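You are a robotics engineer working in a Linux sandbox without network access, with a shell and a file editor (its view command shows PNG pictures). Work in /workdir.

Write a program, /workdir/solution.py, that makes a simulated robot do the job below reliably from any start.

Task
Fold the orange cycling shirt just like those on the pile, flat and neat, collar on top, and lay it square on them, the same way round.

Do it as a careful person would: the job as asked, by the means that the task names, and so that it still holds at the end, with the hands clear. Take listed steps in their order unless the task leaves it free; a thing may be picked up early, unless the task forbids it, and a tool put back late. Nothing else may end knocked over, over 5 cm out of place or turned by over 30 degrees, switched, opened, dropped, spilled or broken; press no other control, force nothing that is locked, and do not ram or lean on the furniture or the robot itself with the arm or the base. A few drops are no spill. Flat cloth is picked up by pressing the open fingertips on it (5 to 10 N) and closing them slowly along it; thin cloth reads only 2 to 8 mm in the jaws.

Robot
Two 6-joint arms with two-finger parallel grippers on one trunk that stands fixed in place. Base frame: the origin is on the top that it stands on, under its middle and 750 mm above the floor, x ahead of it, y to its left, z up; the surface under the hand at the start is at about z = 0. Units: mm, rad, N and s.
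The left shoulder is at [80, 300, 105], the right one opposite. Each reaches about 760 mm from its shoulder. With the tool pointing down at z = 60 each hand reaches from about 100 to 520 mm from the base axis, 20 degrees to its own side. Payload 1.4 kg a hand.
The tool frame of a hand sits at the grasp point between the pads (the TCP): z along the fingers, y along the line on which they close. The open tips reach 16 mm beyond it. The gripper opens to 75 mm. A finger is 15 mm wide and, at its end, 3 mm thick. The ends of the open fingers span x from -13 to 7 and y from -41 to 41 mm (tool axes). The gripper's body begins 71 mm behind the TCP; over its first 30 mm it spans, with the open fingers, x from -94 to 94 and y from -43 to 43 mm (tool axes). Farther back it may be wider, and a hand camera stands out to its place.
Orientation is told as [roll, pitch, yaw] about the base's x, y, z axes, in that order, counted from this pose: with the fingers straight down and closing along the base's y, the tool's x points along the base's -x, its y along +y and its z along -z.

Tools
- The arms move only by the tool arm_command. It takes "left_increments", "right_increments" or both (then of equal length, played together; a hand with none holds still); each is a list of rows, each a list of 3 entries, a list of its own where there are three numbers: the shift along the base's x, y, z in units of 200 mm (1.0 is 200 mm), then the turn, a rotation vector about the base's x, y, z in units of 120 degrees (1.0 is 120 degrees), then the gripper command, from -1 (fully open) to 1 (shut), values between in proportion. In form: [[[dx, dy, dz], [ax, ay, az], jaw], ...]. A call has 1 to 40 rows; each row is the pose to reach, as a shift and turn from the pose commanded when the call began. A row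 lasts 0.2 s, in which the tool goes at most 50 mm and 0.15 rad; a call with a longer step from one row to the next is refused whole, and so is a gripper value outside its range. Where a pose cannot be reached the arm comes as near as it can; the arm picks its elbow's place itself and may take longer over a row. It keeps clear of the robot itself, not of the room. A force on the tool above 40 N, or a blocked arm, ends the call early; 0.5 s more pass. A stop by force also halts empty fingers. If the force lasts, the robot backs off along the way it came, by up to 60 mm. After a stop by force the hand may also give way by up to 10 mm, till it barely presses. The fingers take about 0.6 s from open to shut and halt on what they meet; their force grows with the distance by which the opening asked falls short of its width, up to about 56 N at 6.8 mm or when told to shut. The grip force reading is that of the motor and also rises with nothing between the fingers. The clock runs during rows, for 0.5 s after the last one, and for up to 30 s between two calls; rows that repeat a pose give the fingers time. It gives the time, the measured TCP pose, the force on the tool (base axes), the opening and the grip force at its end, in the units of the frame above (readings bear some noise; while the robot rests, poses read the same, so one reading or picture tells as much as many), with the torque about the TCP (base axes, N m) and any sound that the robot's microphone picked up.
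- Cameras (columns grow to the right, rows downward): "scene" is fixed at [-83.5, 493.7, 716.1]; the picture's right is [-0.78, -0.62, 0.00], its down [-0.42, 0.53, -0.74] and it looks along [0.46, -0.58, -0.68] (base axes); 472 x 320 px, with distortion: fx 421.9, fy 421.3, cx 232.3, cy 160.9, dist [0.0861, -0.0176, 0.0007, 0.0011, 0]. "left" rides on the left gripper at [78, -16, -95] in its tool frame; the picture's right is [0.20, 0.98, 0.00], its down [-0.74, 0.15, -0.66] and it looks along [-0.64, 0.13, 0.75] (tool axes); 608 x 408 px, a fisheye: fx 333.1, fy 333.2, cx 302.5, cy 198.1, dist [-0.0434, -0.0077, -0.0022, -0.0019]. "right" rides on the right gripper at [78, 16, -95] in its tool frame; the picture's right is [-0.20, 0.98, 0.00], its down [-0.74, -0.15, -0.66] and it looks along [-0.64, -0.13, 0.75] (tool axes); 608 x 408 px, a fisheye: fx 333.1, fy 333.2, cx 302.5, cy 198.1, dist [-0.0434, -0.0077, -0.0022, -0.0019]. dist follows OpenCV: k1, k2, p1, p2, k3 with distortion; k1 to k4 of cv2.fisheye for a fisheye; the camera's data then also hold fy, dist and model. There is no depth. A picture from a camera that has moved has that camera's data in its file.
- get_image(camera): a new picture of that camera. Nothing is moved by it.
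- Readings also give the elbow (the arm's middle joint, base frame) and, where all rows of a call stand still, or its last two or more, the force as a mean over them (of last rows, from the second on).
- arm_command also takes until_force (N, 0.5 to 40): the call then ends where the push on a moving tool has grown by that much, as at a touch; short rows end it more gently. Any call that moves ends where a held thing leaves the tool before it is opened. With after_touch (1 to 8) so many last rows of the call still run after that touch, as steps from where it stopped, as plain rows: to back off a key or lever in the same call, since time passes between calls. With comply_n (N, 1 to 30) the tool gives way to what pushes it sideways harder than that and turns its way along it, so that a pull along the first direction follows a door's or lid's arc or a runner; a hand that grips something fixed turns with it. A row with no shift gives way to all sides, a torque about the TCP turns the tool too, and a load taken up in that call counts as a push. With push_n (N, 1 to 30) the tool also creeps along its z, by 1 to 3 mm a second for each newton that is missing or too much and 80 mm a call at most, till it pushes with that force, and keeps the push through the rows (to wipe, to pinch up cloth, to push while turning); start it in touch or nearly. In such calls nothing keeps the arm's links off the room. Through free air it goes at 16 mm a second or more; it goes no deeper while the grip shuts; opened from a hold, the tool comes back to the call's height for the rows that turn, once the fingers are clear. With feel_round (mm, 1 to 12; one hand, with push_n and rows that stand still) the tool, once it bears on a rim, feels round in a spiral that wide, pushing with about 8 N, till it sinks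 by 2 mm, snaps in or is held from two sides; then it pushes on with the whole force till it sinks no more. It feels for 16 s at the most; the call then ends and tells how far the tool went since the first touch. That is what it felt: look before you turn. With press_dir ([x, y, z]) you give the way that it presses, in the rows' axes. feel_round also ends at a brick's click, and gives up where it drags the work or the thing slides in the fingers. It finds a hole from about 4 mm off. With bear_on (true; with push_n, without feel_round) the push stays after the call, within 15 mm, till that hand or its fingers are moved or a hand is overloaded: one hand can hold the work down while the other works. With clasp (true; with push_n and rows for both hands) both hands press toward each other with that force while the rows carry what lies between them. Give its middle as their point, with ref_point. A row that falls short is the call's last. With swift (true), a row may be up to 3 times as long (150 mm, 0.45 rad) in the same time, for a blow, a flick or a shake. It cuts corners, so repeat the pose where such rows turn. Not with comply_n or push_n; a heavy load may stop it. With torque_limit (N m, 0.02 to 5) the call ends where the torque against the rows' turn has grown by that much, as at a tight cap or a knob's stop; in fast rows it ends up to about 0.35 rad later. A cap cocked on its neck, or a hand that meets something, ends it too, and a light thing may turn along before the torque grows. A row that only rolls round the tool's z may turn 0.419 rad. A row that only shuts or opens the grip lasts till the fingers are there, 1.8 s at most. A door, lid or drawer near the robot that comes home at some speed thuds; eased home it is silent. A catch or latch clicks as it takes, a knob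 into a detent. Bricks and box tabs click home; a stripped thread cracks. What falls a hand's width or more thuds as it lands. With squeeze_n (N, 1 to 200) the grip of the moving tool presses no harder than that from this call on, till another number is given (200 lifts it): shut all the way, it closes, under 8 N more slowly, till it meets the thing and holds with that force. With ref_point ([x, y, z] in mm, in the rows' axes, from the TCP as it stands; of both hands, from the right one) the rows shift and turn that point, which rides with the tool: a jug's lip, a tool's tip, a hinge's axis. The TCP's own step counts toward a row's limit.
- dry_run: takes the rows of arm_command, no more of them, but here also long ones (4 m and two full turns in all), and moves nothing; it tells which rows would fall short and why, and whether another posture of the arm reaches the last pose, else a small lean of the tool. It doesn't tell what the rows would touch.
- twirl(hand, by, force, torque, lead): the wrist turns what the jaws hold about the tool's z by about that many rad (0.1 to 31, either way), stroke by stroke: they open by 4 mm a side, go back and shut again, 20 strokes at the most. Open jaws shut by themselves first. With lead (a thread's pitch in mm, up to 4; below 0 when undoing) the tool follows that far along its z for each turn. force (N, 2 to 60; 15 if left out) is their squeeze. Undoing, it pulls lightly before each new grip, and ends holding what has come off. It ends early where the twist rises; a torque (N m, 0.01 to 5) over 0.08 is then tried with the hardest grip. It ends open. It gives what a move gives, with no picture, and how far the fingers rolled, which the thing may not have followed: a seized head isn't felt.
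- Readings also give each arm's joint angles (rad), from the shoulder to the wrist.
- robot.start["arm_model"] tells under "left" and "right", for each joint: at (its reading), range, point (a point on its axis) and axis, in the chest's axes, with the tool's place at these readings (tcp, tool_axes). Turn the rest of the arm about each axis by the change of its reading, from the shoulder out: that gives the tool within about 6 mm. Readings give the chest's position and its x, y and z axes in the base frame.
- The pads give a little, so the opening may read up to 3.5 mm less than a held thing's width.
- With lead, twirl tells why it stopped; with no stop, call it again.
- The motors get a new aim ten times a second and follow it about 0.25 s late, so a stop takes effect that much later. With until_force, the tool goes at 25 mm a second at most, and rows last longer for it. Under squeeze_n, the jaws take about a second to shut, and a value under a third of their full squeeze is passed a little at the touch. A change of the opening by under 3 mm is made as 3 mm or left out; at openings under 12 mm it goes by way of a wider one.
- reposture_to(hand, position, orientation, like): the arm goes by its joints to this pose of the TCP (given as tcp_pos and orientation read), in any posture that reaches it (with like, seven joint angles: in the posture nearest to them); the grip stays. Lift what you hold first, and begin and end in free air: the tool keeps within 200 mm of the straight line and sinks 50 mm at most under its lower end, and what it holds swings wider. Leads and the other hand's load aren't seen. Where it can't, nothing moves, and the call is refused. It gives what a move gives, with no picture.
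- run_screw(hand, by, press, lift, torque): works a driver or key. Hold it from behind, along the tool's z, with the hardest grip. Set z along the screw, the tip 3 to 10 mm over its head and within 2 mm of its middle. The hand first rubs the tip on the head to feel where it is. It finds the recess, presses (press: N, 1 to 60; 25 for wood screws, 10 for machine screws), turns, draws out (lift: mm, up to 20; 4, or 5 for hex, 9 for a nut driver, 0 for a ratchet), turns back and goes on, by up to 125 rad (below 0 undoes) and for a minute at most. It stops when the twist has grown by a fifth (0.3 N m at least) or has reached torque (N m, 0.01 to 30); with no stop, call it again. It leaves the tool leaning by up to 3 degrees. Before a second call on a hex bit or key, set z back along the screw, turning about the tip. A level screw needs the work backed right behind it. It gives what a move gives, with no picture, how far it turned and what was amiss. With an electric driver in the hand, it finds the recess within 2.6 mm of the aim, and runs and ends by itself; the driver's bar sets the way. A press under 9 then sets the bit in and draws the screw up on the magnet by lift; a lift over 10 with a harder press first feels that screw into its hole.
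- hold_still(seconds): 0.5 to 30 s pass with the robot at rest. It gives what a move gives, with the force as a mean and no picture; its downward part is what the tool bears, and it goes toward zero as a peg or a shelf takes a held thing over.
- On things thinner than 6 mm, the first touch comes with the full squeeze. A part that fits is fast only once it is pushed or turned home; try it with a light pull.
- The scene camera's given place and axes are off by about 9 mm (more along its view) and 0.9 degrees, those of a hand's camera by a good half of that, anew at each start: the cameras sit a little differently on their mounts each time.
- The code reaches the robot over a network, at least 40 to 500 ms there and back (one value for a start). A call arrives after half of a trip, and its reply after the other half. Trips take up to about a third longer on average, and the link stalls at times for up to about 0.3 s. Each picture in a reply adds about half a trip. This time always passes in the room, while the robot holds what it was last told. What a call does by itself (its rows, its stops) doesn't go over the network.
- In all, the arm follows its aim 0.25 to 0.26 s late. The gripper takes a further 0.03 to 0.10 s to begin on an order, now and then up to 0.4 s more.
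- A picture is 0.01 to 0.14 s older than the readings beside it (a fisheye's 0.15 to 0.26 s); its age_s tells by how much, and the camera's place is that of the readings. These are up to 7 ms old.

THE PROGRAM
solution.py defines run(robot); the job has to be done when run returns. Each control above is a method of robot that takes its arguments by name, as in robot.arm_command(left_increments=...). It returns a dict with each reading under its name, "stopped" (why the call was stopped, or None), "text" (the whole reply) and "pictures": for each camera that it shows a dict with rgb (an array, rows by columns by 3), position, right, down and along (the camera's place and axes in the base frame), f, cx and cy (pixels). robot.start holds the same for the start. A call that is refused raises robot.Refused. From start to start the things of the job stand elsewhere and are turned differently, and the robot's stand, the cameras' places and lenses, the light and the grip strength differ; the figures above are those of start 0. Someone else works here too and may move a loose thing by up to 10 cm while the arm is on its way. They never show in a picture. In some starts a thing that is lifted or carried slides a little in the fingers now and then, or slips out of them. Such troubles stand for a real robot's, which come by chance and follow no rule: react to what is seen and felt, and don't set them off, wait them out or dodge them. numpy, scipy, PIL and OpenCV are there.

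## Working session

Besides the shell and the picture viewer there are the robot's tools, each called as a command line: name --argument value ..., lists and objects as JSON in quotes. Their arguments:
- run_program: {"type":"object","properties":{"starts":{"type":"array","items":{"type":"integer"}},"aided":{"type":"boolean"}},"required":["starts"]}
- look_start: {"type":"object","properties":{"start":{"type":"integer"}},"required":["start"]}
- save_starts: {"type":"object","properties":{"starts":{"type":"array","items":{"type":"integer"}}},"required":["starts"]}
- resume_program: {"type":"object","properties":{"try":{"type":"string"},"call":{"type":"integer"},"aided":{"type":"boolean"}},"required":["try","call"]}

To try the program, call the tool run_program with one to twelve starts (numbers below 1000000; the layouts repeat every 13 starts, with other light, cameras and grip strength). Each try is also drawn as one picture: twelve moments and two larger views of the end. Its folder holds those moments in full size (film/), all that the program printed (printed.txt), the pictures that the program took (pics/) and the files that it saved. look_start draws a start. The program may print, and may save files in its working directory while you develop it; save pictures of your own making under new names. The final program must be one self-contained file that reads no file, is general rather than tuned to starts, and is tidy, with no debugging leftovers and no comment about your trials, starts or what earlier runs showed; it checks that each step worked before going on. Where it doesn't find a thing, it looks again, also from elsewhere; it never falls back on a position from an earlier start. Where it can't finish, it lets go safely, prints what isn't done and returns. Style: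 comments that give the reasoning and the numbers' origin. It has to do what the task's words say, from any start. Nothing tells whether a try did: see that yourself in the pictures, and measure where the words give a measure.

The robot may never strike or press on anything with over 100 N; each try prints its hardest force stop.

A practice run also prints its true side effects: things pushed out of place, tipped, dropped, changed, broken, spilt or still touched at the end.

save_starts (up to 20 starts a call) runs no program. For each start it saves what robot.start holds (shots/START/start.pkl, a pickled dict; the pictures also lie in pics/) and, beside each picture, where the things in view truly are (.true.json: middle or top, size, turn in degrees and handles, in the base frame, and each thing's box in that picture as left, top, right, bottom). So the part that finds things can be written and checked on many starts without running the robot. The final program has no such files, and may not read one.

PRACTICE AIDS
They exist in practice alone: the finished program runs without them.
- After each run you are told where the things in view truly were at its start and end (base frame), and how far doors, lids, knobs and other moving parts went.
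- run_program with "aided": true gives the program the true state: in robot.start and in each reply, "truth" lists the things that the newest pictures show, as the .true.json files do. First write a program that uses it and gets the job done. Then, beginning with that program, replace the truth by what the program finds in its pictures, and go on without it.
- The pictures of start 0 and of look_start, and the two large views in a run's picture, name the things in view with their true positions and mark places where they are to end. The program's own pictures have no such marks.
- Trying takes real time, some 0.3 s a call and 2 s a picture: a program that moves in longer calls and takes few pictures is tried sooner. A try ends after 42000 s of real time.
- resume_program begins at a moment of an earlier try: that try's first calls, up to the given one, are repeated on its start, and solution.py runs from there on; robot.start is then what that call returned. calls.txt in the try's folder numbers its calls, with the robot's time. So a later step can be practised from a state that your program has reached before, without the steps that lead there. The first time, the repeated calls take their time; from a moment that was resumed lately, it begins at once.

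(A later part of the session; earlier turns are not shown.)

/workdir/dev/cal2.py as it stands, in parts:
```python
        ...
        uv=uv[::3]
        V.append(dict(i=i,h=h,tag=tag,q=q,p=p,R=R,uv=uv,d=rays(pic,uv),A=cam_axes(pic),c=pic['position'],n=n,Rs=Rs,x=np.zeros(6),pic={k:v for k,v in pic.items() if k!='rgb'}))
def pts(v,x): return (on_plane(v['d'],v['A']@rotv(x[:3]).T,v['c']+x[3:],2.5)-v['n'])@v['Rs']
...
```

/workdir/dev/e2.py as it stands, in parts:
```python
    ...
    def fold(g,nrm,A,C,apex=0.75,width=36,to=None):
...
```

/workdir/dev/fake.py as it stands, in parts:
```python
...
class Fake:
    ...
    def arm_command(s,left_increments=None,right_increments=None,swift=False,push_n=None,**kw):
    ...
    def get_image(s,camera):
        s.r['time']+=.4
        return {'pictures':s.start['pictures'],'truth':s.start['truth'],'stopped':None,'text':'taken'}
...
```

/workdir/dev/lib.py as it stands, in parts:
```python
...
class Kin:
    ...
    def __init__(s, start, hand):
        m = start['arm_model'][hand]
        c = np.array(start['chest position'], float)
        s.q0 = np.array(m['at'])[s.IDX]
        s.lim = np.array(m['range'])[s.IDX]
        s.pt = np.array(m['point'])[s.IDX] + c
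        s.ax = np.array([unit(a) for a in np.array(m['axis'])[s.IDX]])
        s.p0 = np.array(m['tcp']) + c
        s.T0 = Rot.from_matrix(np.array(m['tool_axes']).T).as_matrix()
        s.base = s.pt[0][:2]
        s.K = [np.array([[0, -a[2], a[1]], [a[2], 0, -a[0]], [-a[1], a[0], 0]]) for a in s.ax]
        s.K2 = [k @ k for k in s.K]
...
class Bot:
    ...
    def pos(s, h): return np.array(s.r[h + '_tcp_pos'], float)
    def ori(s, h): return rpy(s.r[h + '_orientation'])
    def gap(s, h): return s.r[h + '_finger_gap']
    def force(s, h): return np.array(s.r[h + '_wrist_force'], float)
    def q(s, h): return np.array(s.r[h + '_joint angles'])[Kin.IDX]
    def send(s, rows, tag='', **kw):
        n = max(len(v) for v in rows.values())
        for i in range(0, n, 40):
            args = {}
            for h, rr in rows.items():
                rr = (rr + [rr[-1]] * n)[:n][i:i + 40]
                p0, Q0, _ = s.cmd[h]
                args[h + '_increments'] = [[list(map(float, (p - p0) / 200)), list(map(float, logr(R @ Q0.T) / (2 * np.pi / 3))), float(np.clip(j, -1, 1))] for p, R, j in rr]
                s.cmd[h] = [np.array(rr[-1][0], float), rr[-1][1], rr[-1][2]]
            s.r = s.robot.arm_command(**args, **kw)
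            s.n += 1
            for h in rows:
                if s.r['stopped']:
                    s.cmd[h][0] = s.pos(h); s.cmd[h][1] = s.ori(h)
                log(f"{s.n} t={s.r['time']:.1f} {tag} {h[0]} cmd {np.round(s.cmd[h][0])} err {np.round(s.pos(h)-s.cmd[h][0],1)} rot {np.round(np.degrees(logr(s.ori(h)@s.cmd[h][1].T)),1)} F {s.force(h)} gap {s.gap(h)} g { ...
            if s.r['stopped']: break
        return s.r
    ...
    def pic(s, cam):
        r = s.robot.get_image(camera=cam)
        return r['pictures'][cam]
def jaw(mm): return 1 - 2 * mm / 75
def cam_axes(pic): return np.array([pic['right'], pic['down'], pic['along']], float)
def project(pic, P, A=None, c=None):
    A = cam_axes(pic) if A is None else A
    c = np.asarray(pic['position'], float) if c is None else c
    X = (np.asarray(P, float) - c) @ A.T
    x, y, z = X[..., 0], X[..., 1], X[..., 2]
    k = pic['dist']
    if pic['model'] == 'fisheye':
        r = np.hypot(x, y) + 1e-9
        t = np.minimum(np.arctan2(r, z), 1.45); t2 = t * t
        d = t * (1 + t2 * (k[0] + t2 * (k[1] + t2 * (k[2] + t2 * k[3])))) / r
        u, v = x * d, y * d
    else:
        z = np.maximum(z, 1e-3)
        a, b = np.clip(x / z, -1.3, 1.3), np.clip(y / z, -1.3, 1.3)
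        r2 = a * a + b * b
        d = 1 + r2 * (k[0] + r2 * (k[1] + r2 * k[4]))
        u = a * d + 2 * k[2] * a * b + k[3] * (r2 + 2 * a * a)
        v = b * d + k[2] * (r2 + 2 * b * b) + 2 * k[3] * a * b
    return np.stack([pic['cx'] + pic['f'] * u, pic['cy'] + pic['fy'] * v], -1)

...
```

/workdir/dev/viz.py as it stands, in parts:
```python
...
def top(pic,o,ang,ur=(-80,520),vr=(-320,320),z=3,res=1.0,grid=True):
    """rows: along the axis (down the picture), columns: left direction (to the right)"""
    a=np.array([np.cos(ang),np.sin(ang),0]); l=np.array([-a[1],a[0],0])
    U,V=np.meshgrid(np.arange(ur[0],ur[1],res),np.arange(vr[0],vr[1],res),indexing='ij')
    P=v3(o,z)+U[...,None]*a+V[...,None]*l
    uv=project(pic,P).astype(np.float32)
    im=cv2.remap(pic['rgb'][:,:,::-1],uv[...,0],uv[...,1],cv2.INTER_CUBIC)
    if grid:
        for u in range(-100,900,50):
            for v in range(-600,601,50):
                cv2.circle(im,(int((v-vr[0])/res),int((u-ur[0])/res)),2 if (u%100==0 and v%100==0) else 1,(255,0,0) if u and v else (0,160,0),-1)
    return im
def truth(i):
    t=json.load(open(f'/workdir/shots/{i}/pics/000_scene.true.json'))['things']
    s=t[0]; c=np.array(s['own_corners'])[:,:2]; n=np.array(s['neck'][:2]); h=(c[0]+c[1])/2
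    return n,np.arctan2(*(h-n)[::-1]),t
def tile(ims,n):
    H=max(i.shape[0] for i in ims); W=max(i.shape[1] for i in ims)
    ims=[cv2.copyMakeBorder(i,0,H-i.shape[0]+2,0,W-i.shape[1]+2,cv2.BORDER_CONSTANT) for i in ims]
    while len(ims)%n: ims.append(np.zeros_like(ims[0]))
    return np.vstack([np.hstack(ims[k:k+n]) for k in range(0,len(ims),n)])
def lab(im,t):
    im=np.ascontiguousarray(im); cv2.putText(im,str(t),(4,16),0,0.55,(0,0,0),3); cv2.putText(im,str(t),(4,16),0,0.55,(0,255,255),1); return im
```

```bash
mkdir -p /workdir/src && cd /workdir && cat > src/a_base.py <<'E'
import cv2
import numpy as np
from scipy.ndimage import map_coordinates
from scipy.optimize import least_squares
from scipy.spatial import cKDTree
from scipy.spatial.transform import Rotation

HANDS = ("left", "right")
DOWN = np.diag([-1.0, 1.0, -1.0])   # tool axes at orientation [0, 0, 0]
TIP = np.array([-3.0, 0.0, 16.0])   # middle of the fingertips in the tool frame
OPENING = 75.0


class Trouble(Exception):
    """A step has failed in a way that the program cannot mend."""


def note(*words):
    pass


# ---------------------------------------------------------------- geometry

def unit(v):
    v = np.asarray(v, float)
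    return v / (np.linalg.norm(v) + 1e-12)


def turn(vector):
    return Rotation.from_rotvec(vector).as_matrix()


def turn_vector(matrix):
    return Rotation.from_matrix(matrix).as_rotvec()


def bearing(v):
    return np.arctan2(v[1], v[0])


def toward(angle):
    return np.array([np.cos(angle), np.sin(angle)])


def wrap(angle):
    return (angle + np.pi) % (2 * np.pi) - np.pi


def at(xy, z):
    return np.array([xy[0], xy[1], z], float)


def limit(v, most):
    return v * min(1.0, most / (np.linalg.norm(v) + 1e-12))


class Frame:
    """A garment's own axes on the table: u from collar to hem, v to the left of that."""

    def __init__(self, origin, angle):
        self.origin, self.angle = np.array(origin, float), float(angle)
        self.axes = np.array([toward(angle), toward(angle + np.pi / 2)])

    def world(self, uv):
        return self.origin + np.asarray(uv, float) @ self.axes

    def local(self, xy):
        return (np.asarray(xy, float) - self.origin) @ self.axes.T

    def moved(self, uv, by=0.0):
        return Frame(self.world(uv), self.angle + by)


def edge_distance(points, polygon):
    """Distance of each point from an anticlockwise polygon, positive outside."""
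    side = np.roll(polygon, -1, 0) - polygon
    d = points[:, None] - polygon
    t = np.clip((d * side).sum(-1) / (side * side).sum(-1), 0, 1)
    r = d - t[..., None] * side
    i = (r * r).sum(-1).argmin(1)
    r, side = r[np.arange(len(points)), i], side[i]
    return np.hypot(*r.T) * np.sign(r[:, 0] * side[:, 1] - r[:, 1] * side[:, 0])


def along_line(corners, step=4.0):
    """Evenly spaced points on a line through the given corners."""
    corners = np.asarray(corners, float)
    s = np.r_[0, np.cumsum(np.linalg.norm(np.diff(corners, axis=0), axis=1))]
    t = np.linspace(0, s[-1], max(2, int(s[-1] / step)))
    return np.c_[np.interp(t, s, corners[:, 0]), np.interp(t, s, corners[:, 1])]


# ---------------------------------------------------------------- the arms

class Arm:
    """One arm: its kinematics, the errors of its readings and its motions.

    Postures (q) are true joint angles, that is readings plus `offsets`; only `play`
    turns them into commands."""

    JOINTS = [0, 1, 3, 4, 5, 6]     # the third entry of the readings is no joint

    def __init__(self, robot, hand):
        self.robot, self.hand, self.reading = robot, hand, robot.start
        model = robot.start["arm_model"][hand]
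        chest = np.array(robot.start["chest position"], float)
        self.q0 = np.array(model["at"])[self.JOINTS]
        self.points = np.array(model["point"])[self.JOINTS] + chest
        self.axes = np.array([unit(a) for a in np.array(model["axis"])[self.JOINTS]])
        self.cross = np.array([np.cross(np.eye(3), a) for a in self.axes])
        self.tcp0 = np.array(model["tcp"]) + chest
        self.tool0 = Rotation.from_matrix(np.array(model["tool_axes"]).T).as_matrix()
        self.base = self.points[0, :2]
        ranges = np.array(model["range"])[self.JOINTS]
        self.low, self.high = ranges[:, 0] + 0.08, ranges[:, 1] - 0.08
        self.low[1] = -0.25         # the elbow stays over the table, clear of the room behind
        self.low[2] = 0.75          # a nearly straight arm follows its aim badly
        self.offsets = np.zeros(6)
        self.mount = np.zeros(6)    # the camera's turn and shift on its mount, in tool axes
        self.aim = self.read_pose()
        self.opening = OPENING
        picture = robot.start["pictures"][hand]
        place, tool = self.aim
        self.lens = {k: v for k, v in picture.items() if k != "rgb"}
        self.camera = tool.T @ (picture["position"] - place)
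        self.camera_axes = np.array([picture["right"], picture["down"], picture["along"]]) @ tool

    def read(self, what):
        return np.array(self.reading[f"{self.hand}_{what}"], float)

    def read_pose(self):
        return self.read("tcp_pos"), Rotation.from_euler("xyz", self.read("orientation")).as_matrix() @ DOWN

    def posture(self):
        return self.read("joint angles")[self.JOINTS] + self.offsets

    def chain(self, q):
        """TCP, tool axes, and a point and the axis of each joint."""
        R, t, points, axes = np.eye(3), np.zeros(3), [], []
        for point, axis, K, d in zip(self.points, self.axes, self.cross, q - self.q0):
            points.append(R @ point + t)
            axes.append(R @ axis)
            step = np.eye(3) + np.sin(d) * K + (1 - np.cos(d)) * K @ K
            t, R = t + R @ (point - step @ point), R @ step
        return R @ self.tcp0 + t, R @ self.tool0, np.array(points), np.array(axes)

    def tip(self, q=None):
        place, tool = self.chain(self.posture() if q is None else q)[:2]
        return place + tool @ TIP, tool

    def solve(self, tip, heading, near=None, lean=(0, 0), level=False, floor=0.0):
        """Posture with the fingertips at `tip`, closing along `heading`, and its cost.

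        The fingers point as nearly down (or along `lean`) as the reach allows, with the camera
        and the gripper's rail clear of the arm's base, the mast and `floor`. `level` keeps both
        tips equally high, as a pinch needs."""
        across = at(toward(heading + np.pi / 2), 0)
        wanted = turn([lean[1], -lean[0], 0]) @ [0, 0, -1.0]

        def misfit(q):
            p, tool = self.tip(q)
            camera = p + tool @ (self.camera - TIP)
            rails = [p + tool @ [0, y, -100.0] for y in (-85, 85)]
            # Clearances at which dry_run still finds the robot's body free, plus 8 mm.
            crowding = [115 - np.hypot(*(camera[:2] - self.base)), 52 - np.hypot(*camera[:2]), floor + 42 - camera[2]]
            crowding += [max(36 - np.hypot(*r[:2]), 75 - np.hypot(*(r[:2] - self.base)), floor + 35 - r[2]) for r in rails]
            return np.r_[3 * (p - tip), 20 * (tool[:, 2] - wanted), 40 * tool[:, 1] @ across,
                         (150 if level else 0) * tool[2, 1], np.maximum(crowding, 0)]

        if near is None:
            azimuth, way = bearing(tip[:2] - self.base), self.axes[0, 2]
            near = np.r_[azimuth * way, self.q0[1:5], way * wrap(azimuth + np.pi / 2 - heading)]
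        fit = least_squares(misfit, np.clip(near, self.low + 1e-3, self.high - 1e-3),
                            bounds=(self.low, self.high), ftol=1e-4, xtol=1e-4, max_nfev=40)
        backwards = self.tip(fit.x)[1][:2, 1] @ toward(heading) < 0
        return fit.x, np.sqrt(2 * fit.cost) + 100 * backwards

    def plan(self, way, level=False, floor=0.0):
        """Postures through the waypoints (tip, heading, lean), with the jaws whichever way round
        suits the whole way best. Returns them, the worst cost and the half turn added."""
        best = None
        for flip in (0, np.pi):
            postures, worst = [], 0
            for i, (tip, heading, lean) in enumerate(way):
                q, cost = self.solve(tip, heading + flip, postures[-1] if postures else None, lean,
                                     level and i == 0, floor)
                postures.append(q)
                worst = max(worst, cost * (1.5 if level and i == 0 else 1))
                if best and worst > best[1]:
                    break
            if not best or worst < best[1]:
                best = postures, worst, flip
        return best

    def rows(self, postures, step=45.0, opening=None, swift=False, least=1):
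        """Rows (posture, opening) from the present aim through the postures, `step` mm apart at most."""
        q = self.aimed_posture()
        out = []
        for goal in postures:
            poses = [self.chain(q + (goal - q) * f)[:2] for f in np.linspace(0, 1, 7)]
            shift = 6 * max(np.linalg.norm(b[0] - a[0]) for a, b in zip(poses, poses[1:]))
            angle = 6 * max(np.linalg.norm(turn_vector(b[1] @ a[1].T)) for a, b in zip(poses, poses[1:]))
            n = int(np.ceil(max(least, shift / step, angle / (0.38 if swift else 0.135))))
            out += [q + (goal - q) * i / n for i in range(1, n + 1)]
            q = goal
        opening = self.opening if opening is None else opening
        return [(q, opening) for q in out]

    def aimed_posture(self):
        q = self.posture() - self.offsets
        for _ in range(4):
            place, tool, points, axes = self.chain(q)
            J = np.vstack([np.cross(axes, place - points).T, 200 * axes.T])
            error = np.r_[self.aim[0] - place, 200 * turn_vector(self.aim[1] @ tool.T)]
            q = q + np.linalg.solve(J.T @ J + 10 * np.eye(6), J.T @ error)
        return q + self.offsets

    def play(self, rows, pressing=False, **options):
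        """Sends the rows; returns why the robot stopped, or None."""
        for first in range(0, len(rows), 40):
            increments = []
            for q, opening in rows[first:first + 40]:
                place, tool = self.chain(q - self.offsets)[:2]
                increments.append([((place - self.aim[0]) / 200).tolist(),
                                   (turn_vector(tool @ self.aim[1].T) / np.radians(120)).tolist(),
                                   float(1 - 2 * opening / OPENING)])
            self.reading = self.robot.arm_command(**{self.hand + "_increments": increments}, **options)
            self.opening = opening
            got, got_tool = self.read_pose()
            if self.reading["stopped"]:
                self.aim = got, got_tool
                return self.reading["stopped"]
            if pressing:
                self.aim = place, tool
            else:
                # Joint friction explains up to 4 mm and a degree. Beyond that the robot has
                # moved its own aim (as after a push) or sags, and the next rows make up for it.
                self.aim = got + limit(place - got, 4.0), turn(limit(turn_vector(tool @ got_tool.T), 0.02)) @ got_tool
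        return None

    def travel(self, q, opening=None):
        """A quick move through free air."""
        rows = self.rows([q], 125, opening, swift=True)
        stopped = self.play(rows + rows[-1:], swift=True)
        if stopped:
            raise Trouble(f"the {self.hand} arm was stopped on its way ({stopped})")

    def park(self):
        """Folded up and swung 35 degrees outward, out of the other arm's way and view."""
        q = np.array([-0.6, 0.0, 1.5, 1.3, np.pi / 2, 0.0])
        if np.abs(self.posture() - q).max() > 0.2:
            self.travel(q)

    def view_posture(self, points, side=0):
        """The high posture whose camera sees the points best. The wrist is rolled far over, to
        either `side`, since only then the camera looks down past the fingers."""
        free = free_field(self.hand, 14)
        best, now = None, self.posture()
        swings = np.arange(-1.0, 1.6, 0.06)
        c, s = np.cos(swings * self.axes[0, 2])[:, None], np.sin(swings * self.axes[0, 2])[:, None]
        x, y = (points - self.base).T
        swung = np.stack([c * x + s * y + self.base[0], c * y - s * x + self.base[1], 0 * c * x], -1)
        for shoulder, elbow in ((-0.15, 0.95), (0.0, 0.9), (0.25, 0.78), (0.1, 1.1), (0.5, 0.78)):
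            for yaw, roll in ((0.55, 1.3), (0.35, 1.6), (0.3, 1.9), (0.1, 1.95), (-0.1, 1.95)):
                for way in (side,) if side else (1, -1):
                    q = np.array([0, shoulder, elbow, 1.43, np.pi / 2 - way * yaw, way * roll])
                    place, tool = self.chain(q)[:2]
                    eye = place + tool @ self.camera
                    px = project(self.lens, (swung - eye) @ tool @ self.camera_axes.T).round().astype(int)
                    seen = free[px[..., 1].clip(0, free.shape[0] - 1), px[..., 0].clip(0, free.shape[1] - 1)]
                    steep = (eye[2] / np.linalg.norm(swung - eye, axis=-1)).min(1)
                    score = 4 * seen.mean(1) + steep - 0.015 * abs(q[5] - now[5])
                    for hand_part in (eye, place + tool @ [44, 0, -165.0]):
                        dx, dy = hand_part[:2] - self.base
                        ahead = self.base[0] + c[:, 0] * dx - s[:, 0] * dy
                        score -= ahead < 170        # keeps the hand well ahead of the mast
                    if not best or score.max() > best[0]:
                        best = score.max(), np.r_[swings[score.argmax()], q[1:]]
        return best[1]

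    def picture(self):
        return View(self.robot.get_image(camera=self.hand)["pictures"][self.hand], self)

    def look(self, points, side=0):
        self.travel(self.view_posture(np.asarray(points, float), side), 0)
        return self.picture()
E
cat > src/b_see.py <<'E'


# ---------------------------------------------------------------- seeing

def project(lens, rays):
    """Pixels of directions in a fisheye camera's own axes."""
    k = lens["dist"]
    r = np.hypot(rays[..., 0], rays[..., 1]) + 1e-9
    t = np.minimum(np.arctan2(r, rays[..., 2]), 1.45)
    scale = t * (1 + t**2 * (k[0] + t**2 * (k[1] + t**2 * (k[2] + t**2 * k[3])))) / r
    return np.stack([lens["cx"] + lens["f"] * rays[..., 0] * scale,
                     lens["cy"] + lens["fy"] * rays[..., 1] * scale], -1)


def unproject(lens, pixels):
    K = np.array([[lens["f"], 0, lens["cx"]], [0, lens["fy"], lens["cy"]], [0, 0, 1.0]])
    flat = cv2.fisheye.undistortPoints(pixels.reshape(-1, 1, 2).astype(float), K, np.array(lens["dist"], float))
    return np.c_[flat[:, 0], np.ones(len(pixels))]


def free_field(hand, margin):
    """Where a hand camera's picture shows neither its rim nor the shut fingers."""
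    free = np.zeros((408, 608), np.uint8)
    cv2.circle(free, (302, 198), 330, 1, -1)
    fingers = np.array([(303, 148), (321, 148), (345, 205), (424, 300), (424, 315), (466, 315), (480, 408),
                        (165, 408), (170, 345), (218, 335), (222, 290), (285, 205)])
    cv2.fillPoly(free, [fingers if hand == "right" else fingers * [-1, 1] + [605, 0]], 0)
    return cv2.erode(free, np.ones((2 * margin + 1,) * 2), borderValue=0) > 0


def colours(rgb):
    """Hue in degrees, saturation and value from 0 to 1, after taking out the camera's colour cast
    (judged by the bright, pale pixels, which are mostly table)."""
    image = cv2.GaussianBlur(rgb.astype(np.float32), (0, 0), 0.8)
    pale = (image.min(2) > 0.75 * image.max(2)) & (image.min(2) > 120)
    if pale.sum() > 2000:
        white = np.median(image[pale], axis=0)
        image *= white.mean() / white
    return np.moveaxis(cv2.cvtColor(image / 255, cv2.COLOR_RGB2HSV), -1, 0)


def is_orange(rgb):
    hue, saturation, value = colours(rgb)
    return ((hue < 33) | (hue > 352)) & (saturation > 0.36) & (value > 0.25)


class View:
    """A hand camera's picture, with the means to lay it on a level plane."""

    def __init__(self, picture, arm):
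        self.rgb, self.lens, self.arm = picture["rgb"], picture, arm
        self.read_place = np.array(picture["position"], float)
        self.read_axes = np.array([picture["right"], picture["down"], picture["along"]], float)
        _, tool, points, axes = arm.chain(arm.posture() - arm.offsets)
        # How the camera turns and shifts with the six joint offsets and the six of its mount.
        self.sway = np.block([[axes.T, tool, np.zeros((3, 3))],
                              [np.cross(axes, self.read_place - points).T, np.zeros((3, 3)), tool]])
        self.shut = arm.opening < 5

    def pose(self, error=None):
        if error is None:
            error = self.sway @ np.r_[self.arm.offsets, self.arm.mount]
        return self.read_place + error[3:], self.read_axes @ turn(error[:3]).T

    def on_plane(self, rays, z, error=None):
        place, axes = self.pose(error)
        d = rays @ axes
        return place[:2] + d[:, :2] * ((z - place[2]) / np.minimum(d[:, 2], -0.05))[:, None]

    def blobs(self, mask):
        """Outlines, in pixels, of the mask's sizeable patches, the largest first."""
        mask = cv2.morphologyEx(mask.astype(np.uint8), cv2.MORPH_OPEN, np.ones((3, 3)))
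        found = cv2.findContours(mask, cv2.RETR_EXTERNAL, cv2.CHAIN_APPROX_NONE)[0]
        return [c[:, 0].astype(float) for c in sorted(found, key=cv2.contourArea, reverse=True)
                if cv2.contourArea(c) > 1500]

    def edge(self, outline):
        """Rays to an outline, set to a fraction of a pixel, which of them are the thing's own edge
        (and not the picture's or a finger's), and which have bare table beside them."""
        tangent = np.roll(outline, -3, 0) - np.roll(outline, 3, 0)
        normal = tangent[:, ::-1] * [-1, 1] / (np.hypot(*tangent.T)[:, None] + 1e-9)
        probe = outline[:, None] + normal[:, None] * np.arange(-4, 4.1, 0.5)[:, None]
        colour = np.stack([map_coordinates(self.rgb[..., i].astype(float), [probe[..., 1], probe[..., 0]],
                                           order=1, mode="nearest") for i in range(3)], -1)
        inner, outer = colour[:, :2].mean(1), colour[:, -2:].mean(1)
        change = (outer - inner)[:, None]
        share = ((colour - inner[:, None]) * change).sum(-1) / ((change * change).sum(-1) + 1)
        pixels = outline + normal * (4.25 - 0.5 * share.clip(0, 1).sum(1))[:, None].clip(-2, 2)
        own = free_field(self.arm.hand, 4)[outline[:, 1].astype(int), outline[:, 0].astype(int)]
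        if not self.shut:
            own = (outer.max(1) > 110) & (np.abs(outline - [303.5, 203.5]) < [298, 198]).all(1)
        table = (outer.min(1) > 90) & (outer.min(1) > 0.7 * outer.max(1))
        return unproject(self.lens, pixels), own, own & table

    def shirt_edge(self):
        """`edge` for the orange patch that borders most on the table: wood in the room is orange too."""
        edges = [self.edge(outline) for outline in self.blobs(is_orange(self.rgb))[:6]]
        edges = [e for e in edges if e[2].sum() > 60]
        return max(edges, key=lambda e: e[2].sum()) if edges else None

    def shirt_outline(self, z):
        """Points on the shirt's edge, which lies about z over the table."""
        edge = self.shirt_edge()
        return np.zeros((0, 2)) if edge is None else self.on_plane(edge[0][edge[1]], z)


class Shirt:
    """A T-shirt's cut in its own frame, from the middle of the collar's back edge.

    The numbers are this kind of shirt's outline, measured in calibrated pictures; `stretch`
    fits them to the one on the table."""

    CUT = np.array([(0, 0), (-2, 23), (-8, 42), (-17, 53), (-5, 66), (28, 147), (62, 210), (94, 260),
                    (187, 203), (170, 165), (433, 165)], float)

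    def __init__(self, stretch=(1, 1)):
        self.half = self.CUT * stretch
        self.outline = np.vstack([self.half[::-1], self.half[1:] * [1, -1]])
        self.top, self.length = self.half[3, 0], self.half[-1, 0]
        self.cuff, self.armpit, self.corner = self.half[7:9], self.half[9], self.half[10]


def find_flat_shirt(points):
    """The frame that lays the cut best on these edge points, and their median misfit."""
    points = points[::max(1, len(points) // 120)]
    outline, middle, fits = Shirt().outline, (points.min(0) + points.max(0)) / 2, []
    for angle in np.arange(0, 2 * np.pi, np.pi / 8):
        fit = least_squares(lambda x: edge_distance(Frame(x[:2], x[2]).local(points), outline),
                            np.r_[middle - 200 * toward(angle), angle], loss="soft_l1", f_scale=8,
                            x_scale=[1, 1, 0.005], max_nfev=25)
        fits.append((fit.cost, Frame(fit.x[:2], wrap(fit.x[2])), np.median(np.abs(fit.fun))))
    return min(fits, key=lambda f: f[0])[1:]


def calibrate(views, frame):
    """Fits the shirt's place and size and both arms' errors so that all views of the flat shirt agree.

    Sets the arms' offsets and mounts; returns the shirt's frame, its cut and the median misfit."""
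    seen = [(view, view.shirt_edge()) for view in views]
    seen = [(view, edge[0][edge[2]][::4]) for view, edge in seen if edge is not None]
    # Expected sizes of the unknowns: the joints' add up to the stated 2 to 6 degrees at the hand.
    arm_spread = np.r_[np.radians([1, 1, 1.5, 1.5, 1.5, 2.5, 0.4, 0.4, 0.4]), 3, 3, 3]
    view_spread = np.r_[np.radians([0.3] * 3), 1.5, 1.5, 1.5]
    spread = np.r_[100, 100, 0.3, 0.01, 0.01, arm_spread, arm_spread, np.tile(view_spread, len(seen))]
    x = np.zeros(len(spread))

    def misfit(view, rays, y):
        return edge_distance(frame.moved(y[:2], y[2]).local(view.on_plane(rays, 2.5, y[5:])), Shirt(1 + y[3:5]).outline)

    steps = np.r_[0.1, 0.1, [2e-4] * 6, 0.1, 0.1, 0.1]
    for trusted in (30, 20, 12, 8, 5, 3, 2, 1.5, 1.5, 1.5):     # mm; worse points count for little
        normal, pull, errors = np.diag(spread**-2), x / spread**2, []
        for i, (view, rays) in enumerate(seen):
            mix = np.zeros((11, len(x)))
            mix[:5, :5] = np.eye(5)
            first = 5 + 12 * HANDS.index(view.arm.hand)
            mix[5:, first:first + 12] = view.sway
            mix[5:, 29 + 6 * i:35 + 6 * i] = np.eye(6)
            y = mix @ x
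            error = misfit(view, rays, y)
            J = np.array([(misfit(view, rays, y + d) - error) / d.sum() for d in np.diag(steps)]).T @ mix
            weight = 1 / (1 + (error / trusted)**2)**2 / trusted**2
            normal += J.T @ (J * weight[:, None])
            pull += J.T @ (error * weight)
            errors += list(np.abs(error))
        x -= np.linalg.solve(normal, pull)
    for view, _ in seen:
        first = 5 + 12 * HANDS.index(view.arm.hand)
        view.arm.offsets, view.arm.mount = x[first:first + 6], x[first + 6:first + 12]
    return frame.moved(x[:2], x[2]), Shirt(1 + x[3:5]), np.median(errors)


def follow(frame, marks, outline):
    """Moves the frame so that its marks lie on the outline; also gives the share of them that do."""
    tree = cKDTree(outline)

    def misfit(x):
        return tree.query(frame.moved(x[:2], x[2]).world(marks))[0]

    fits = [least_squares(misfit, [u, v, 0], loss="soft_l1", f_scale=3, x_scale=[1, 1, 0.005], max_nfev=30)
            for u, v in ((0, 0), (0, 25), (0, -25), (25, 0), (-25, 0))]
    fit = min(fits, key=lambda f: f.cost)
    return frame.moved(fit.x[:2], fit.x[2]), np.mean(fit.fun < 6)
E
cat > dev/tcal.py <<'E'
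exec(open('/workdir/dev/viz.py').read())
exec(open('/workdir/src/a_base.py').read()+open('/workdir/src/b_see.py').read())
class R: pass
for i in (0,2,4,6,9,11):
    out,tr,am=pickle.load(open(f'runs/005_start{i}/views.pkl','rb'))
    r=R(); r.start=pickle.load(open(f'shots/{i}/start.pkl','rb'))
    arms={h:Arm(r,h) for h in HANDS}
    views=[View(r.start['pictures'][h],arms[h]) for h in HANDS]; tags=['s','s']; fe=[]
    for h,tag,q,p,Rr,pic in out:
        a=arms[h]; a.reading=dict(a.reading); a.reading[h+'_joint angles']=np.insert(q,2,0); a.opening=0
        fe.append(np.linalg.norm(a.chain(q)[0]-p))
        if tag in('top','top3','low'): views.append(View(pic,a)); tags.append(tag)
    t=time.time()
    f,m=find_flat_shirt(views[2].shirt_outline(2.5))
    f2,s,m2=calibrate(views,f)
    n,ang,_=truth(i)
    print(i,'fk err %.1f'%max(fe),np.round(f.origin-n),'%.1f %.1f |'%(np.degrees(f.angle-ang),m),np.round(f2.origin-n),'%.1f'%np.degrees(f2.angle-ang),np.round(s.corner),'%.2f'%m2,[np.round(np.degrees(a.offsets),1).tolist() for a in arms.values()],'%.1fs'%(time.time()-t))
E
python3 dev/tcal.py
```

```text
0 fk err 1.3 [ 3. -7.] -0.3 1.5 | [9. 0.] 0.2 [434. 166.] 0.21 [[-0.2, 0.3, 0.3, -1.8, -0.1, 0.6], [0.2, 0.1, -0.4, -1.0, -0.5, 0.3]] 1.5s
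2 fk err 0.9 [-1. 19.] 0.1 2.4 | [ 1. -1.] 0.1 [435. 167.] 0.22 [[-0.1, 0.0, 0.6, 0.3, -0.9, 0.2], [0.6, 0.1, -0.6, 1.2, 1.5, -1.0]] 1.4s
4 fk err 0.7 [16. -8.] 0.6 2.8 | [-5.  1.] -0.5 [434. 166.] 0.27 [[0.2, -0.6, -0.3, -0.1, -1.2, -1.3], [-0.7, 0.1, 0.7, 0.9, -0.6, 0.7]] 1.5s
6 fk err 0.9 [-2. 38.] -2.0 4.5 | [ 3. -6.] -1.1 [436. 166.] 0.33 [[0.2, 0.7, -1.0, -1.6, -2.0, 1.2], [-0.5, 0.2, 0.7, -1.2, 1.4, -4.1]] 1.7s
9 fk err 0.8 [-27.  12.] -2.5 1.3 | [-3. -2.] 2.0 [437. 167.] 0.24 [[-1.6, 0.2, 1.6, 2.1, -0.1, -0.8], [2.0, 0.5, -0.4, -2.0, 0.1, -4.2]] 0.9s
11 fk err 0.8 [-10.  26.] -3.0 0.8 | [4. 3.] -1.0 [435. 166.] 0.54 [[0.0, 0.5, 0.7, -0.5, 0.8, 2.2], [-0.3, -0.1, 0.2, -0.9, -0.6, -2.6]] 1.1s
```

```bash
cd /workdir && cat > src/c_pile.py <<'E'


class Pile:
    """The top shirt of the pile: its frame (from its middle, u away from the collar), size and height."""

    def __init__(self, frame, length, width, height, edge):
        self.frame, self.length, self.width, self.height, self.edge = frame, length, width, height, edge

    def corners(self):
        return self.frame.world(np.array([(-1, -1), (1, -1), (1, 1), (-1, 1)]) * [self.length / 2, self.width / 2])


def side_lines(local):
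    """Offset and slope of the left and right edges of a long patch, from the middle of its length."""
    u0, u1 = local[:, 0].min(), local[:, 0].max()
    middle = local[np.abs(local[:, 0] - (u0 + u1) / 2) < 0.33 * (u1 - u0)]
    centre = (middle[:, 1].min() + middle[:, 1].max()) / 2
    return [np.polyfit(*middle[side * (middle[:, 1] - centre) > 0].T, 1) for side in (1, -1)]


def fit_packet(points):
    """Frame (from the middle, u away from the collar), length and width of a folded shirt's outline,
    and the depth of the collar's notch, which tells that end from the fold."""
    centre, size, degrees = cv2.minAreaRect(points.astype(np.float32))
    frame = Frame(centre, np.radians(degrees + (90 if size[1] > size[0] else 0)))
    for _ in range(2):
        left, right = side_lines(frame.local(points))
        frame = frame.moved([0, (left[1] + right[1]) / 2], np.arctan((left[0] + right[0]) / 2))
    u, v = frame.local(points).T
    width = left[1] - right[1]

    def notch(way):
        middle, wings = np.abs(v) < 0.08 * width, np.abs(np.abs(v) - 0.27 * width) < 0.1 * width
        if not middle.any() or not wings.any():
            return 0.0
        return np.mean([(way * u[wings & (s * v > 0)]).max(initial=0) for s in (1, -1)]) - (way * u[middle]).max()

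    depths = notch(-1), notch(1)
    frame = frame.moved([(u.min() + u.max()) / 2, 0], 0 if depths[0] > depths[1] else np.pi)
    return frame, u.max() - u.min(), width, max(depths) - min(depths)


def pile_edges(view):
    """Rays to the edge of each coloured patch, other than orange, that stands on the table: to the
    top shirt's own edge, going by the patch's chief colour."""
    hue, saturation, value = colours(view.rgb)
    coloured = (saturation > 0.3) & (value > 0.15) & ~is_orange(view.rgb)
    for outline in view.blobs(coloured)[:8]:
        if view.edge(outline)[2].mean() < 0.3:
            continue
        patch = cv2.fillPoly(np.zeros(hue.shape, np.uint8), [outline.astype(np.int32)], 1).astype(bool) & coloured
        chief = np.argmax(np.histogram(hue[patch], 24, (0, 360))[0]) * 15 + 7.5
        for top in view.blobs(patch & (np.abs(wrap(np.radians(hue - chief))) < 0.7))[:1]:
            rays, own, _ = view.edge(top)
            yield rays[own], own.mean()


def find_pile(view, height):
    """The pile in this view, or None. A folded shirt's outline is its edge at half its thickness,
    about 10 mm under its top."""
    for rays, whole in pile_edges(view):
        points = view.on_plane(rays, height - 10)
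        size = np.sort(cv2.minAreaRect(points.astype(np.float32))[1]) if len(points) > 50 else (0, 0)
        if whole > 0.97 and size[0] > 120 and size[1] < 330:
            frame, length, width, notch = fit_packet(points)
            if notch > 6:
                return Pile(frame, length, width, height, points)
    return None
E
cat > dev/tpile.py <<'E'
exec(open('/workdir/dev/viz.py').read())
exec(open('/workdir/src/a_base.py').read()+open('/workdir/src/b_see.py').read()+open('/workdir/src/c_pile.py').read())
class R: pass
ims=[]
for i in (0,2,4,6,9,11):
    out,tr,am=pickle.load(open(f'runs/005_start{i}/views.pkl','rb'))
    r=R(); r.start=pickle.load(open(f'shots/{i}/start.pkl','rb'))
    arms={h:Arm(r,h) for h in HANDS}
    views=[View(r.start['pictures'][h],arms[h]) for h in HANDS]; pv=[]
    for h,tag,q,p,Rr,pic in out:
        a=arms[h]; a.reading=dict(a.reading); a.reading[h+'_joint angles']=np.insert(q,2,0); a.opening=0
        if tag in('top','top3','low'): views.append(View(pic,a))
        if tag=='pile': pv.append(View(pic,a))
    f,m=find_flat_shirt(views[2].shirt_outline(2.5))
    f2,s,m2=calibrate(views,f)
    n,ang,t=truth(i)
    for v in pv:
        p=find_pile(v,42)
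        if p is None: print(i,v.arm.hand,None); continue
        print(i,v.arm.hand,np.round(p.frame.origin-t[1]['centre'][:2]),'%.1f'%np.degrees(wrap(p.frame.angle-np.radians(t[1]['yaw']-90))),round(p.length),round(p.width),'notch %.1f'%fit_packet(p.edge)[3])
        pic=dict(v.lens); c,A=v.pose(); pic.update(position=c,right=A[0],down=A[1],along=A[2])
        if len(ims)<4: ims.append(lab(top(pic,p.frame.origin,p.frame.angle,(-150,150),(-130,130),32,.75),i))
cv2.imwrite('dev/m.png',tile(ims,4))
E
python3 dev/tpile.py
```

```text
0 left [4. 2.] 1.3 220 177 notch 9.9
2 left [-5.  4.] 0.9 219 176 notch 10.8
4 right None
4 left [ 1. -2.] 1.1 221 177 notch 11.0
6 right [ 7. -1.] 0.5 223 179 notch 11.7
6 left [11. -1.] 0.1 220 177 notch 9.8
9 left [-16.  12.] 3.4 221 177 notch 10.4
11 right [4. 7.] 0.5 224 180 notch 10.9
11 left [  9. -28.] 4.4 227 180 notch 11.1
```

View /workdir/dev/m.png

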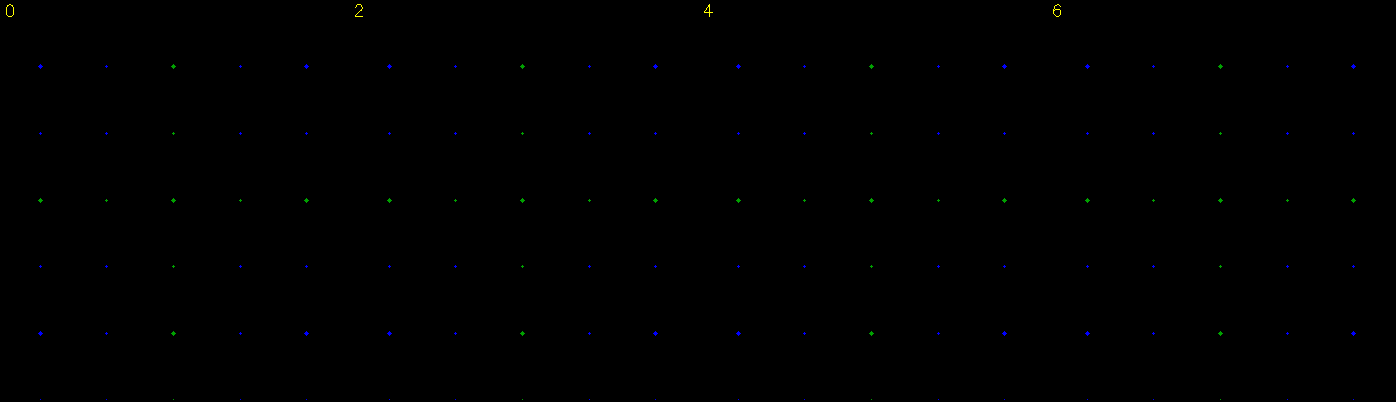

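```bash
cd /workdir && sed -i 's/def project(pic, P/def project0(pic, P/' dev/lib.py && sed -i 's/uv=project(pic,P)/uv=project0(pic,P)/' dev/viz.py && python3 dev/tpile.py >/dev/null
```

```text
(no output)
```

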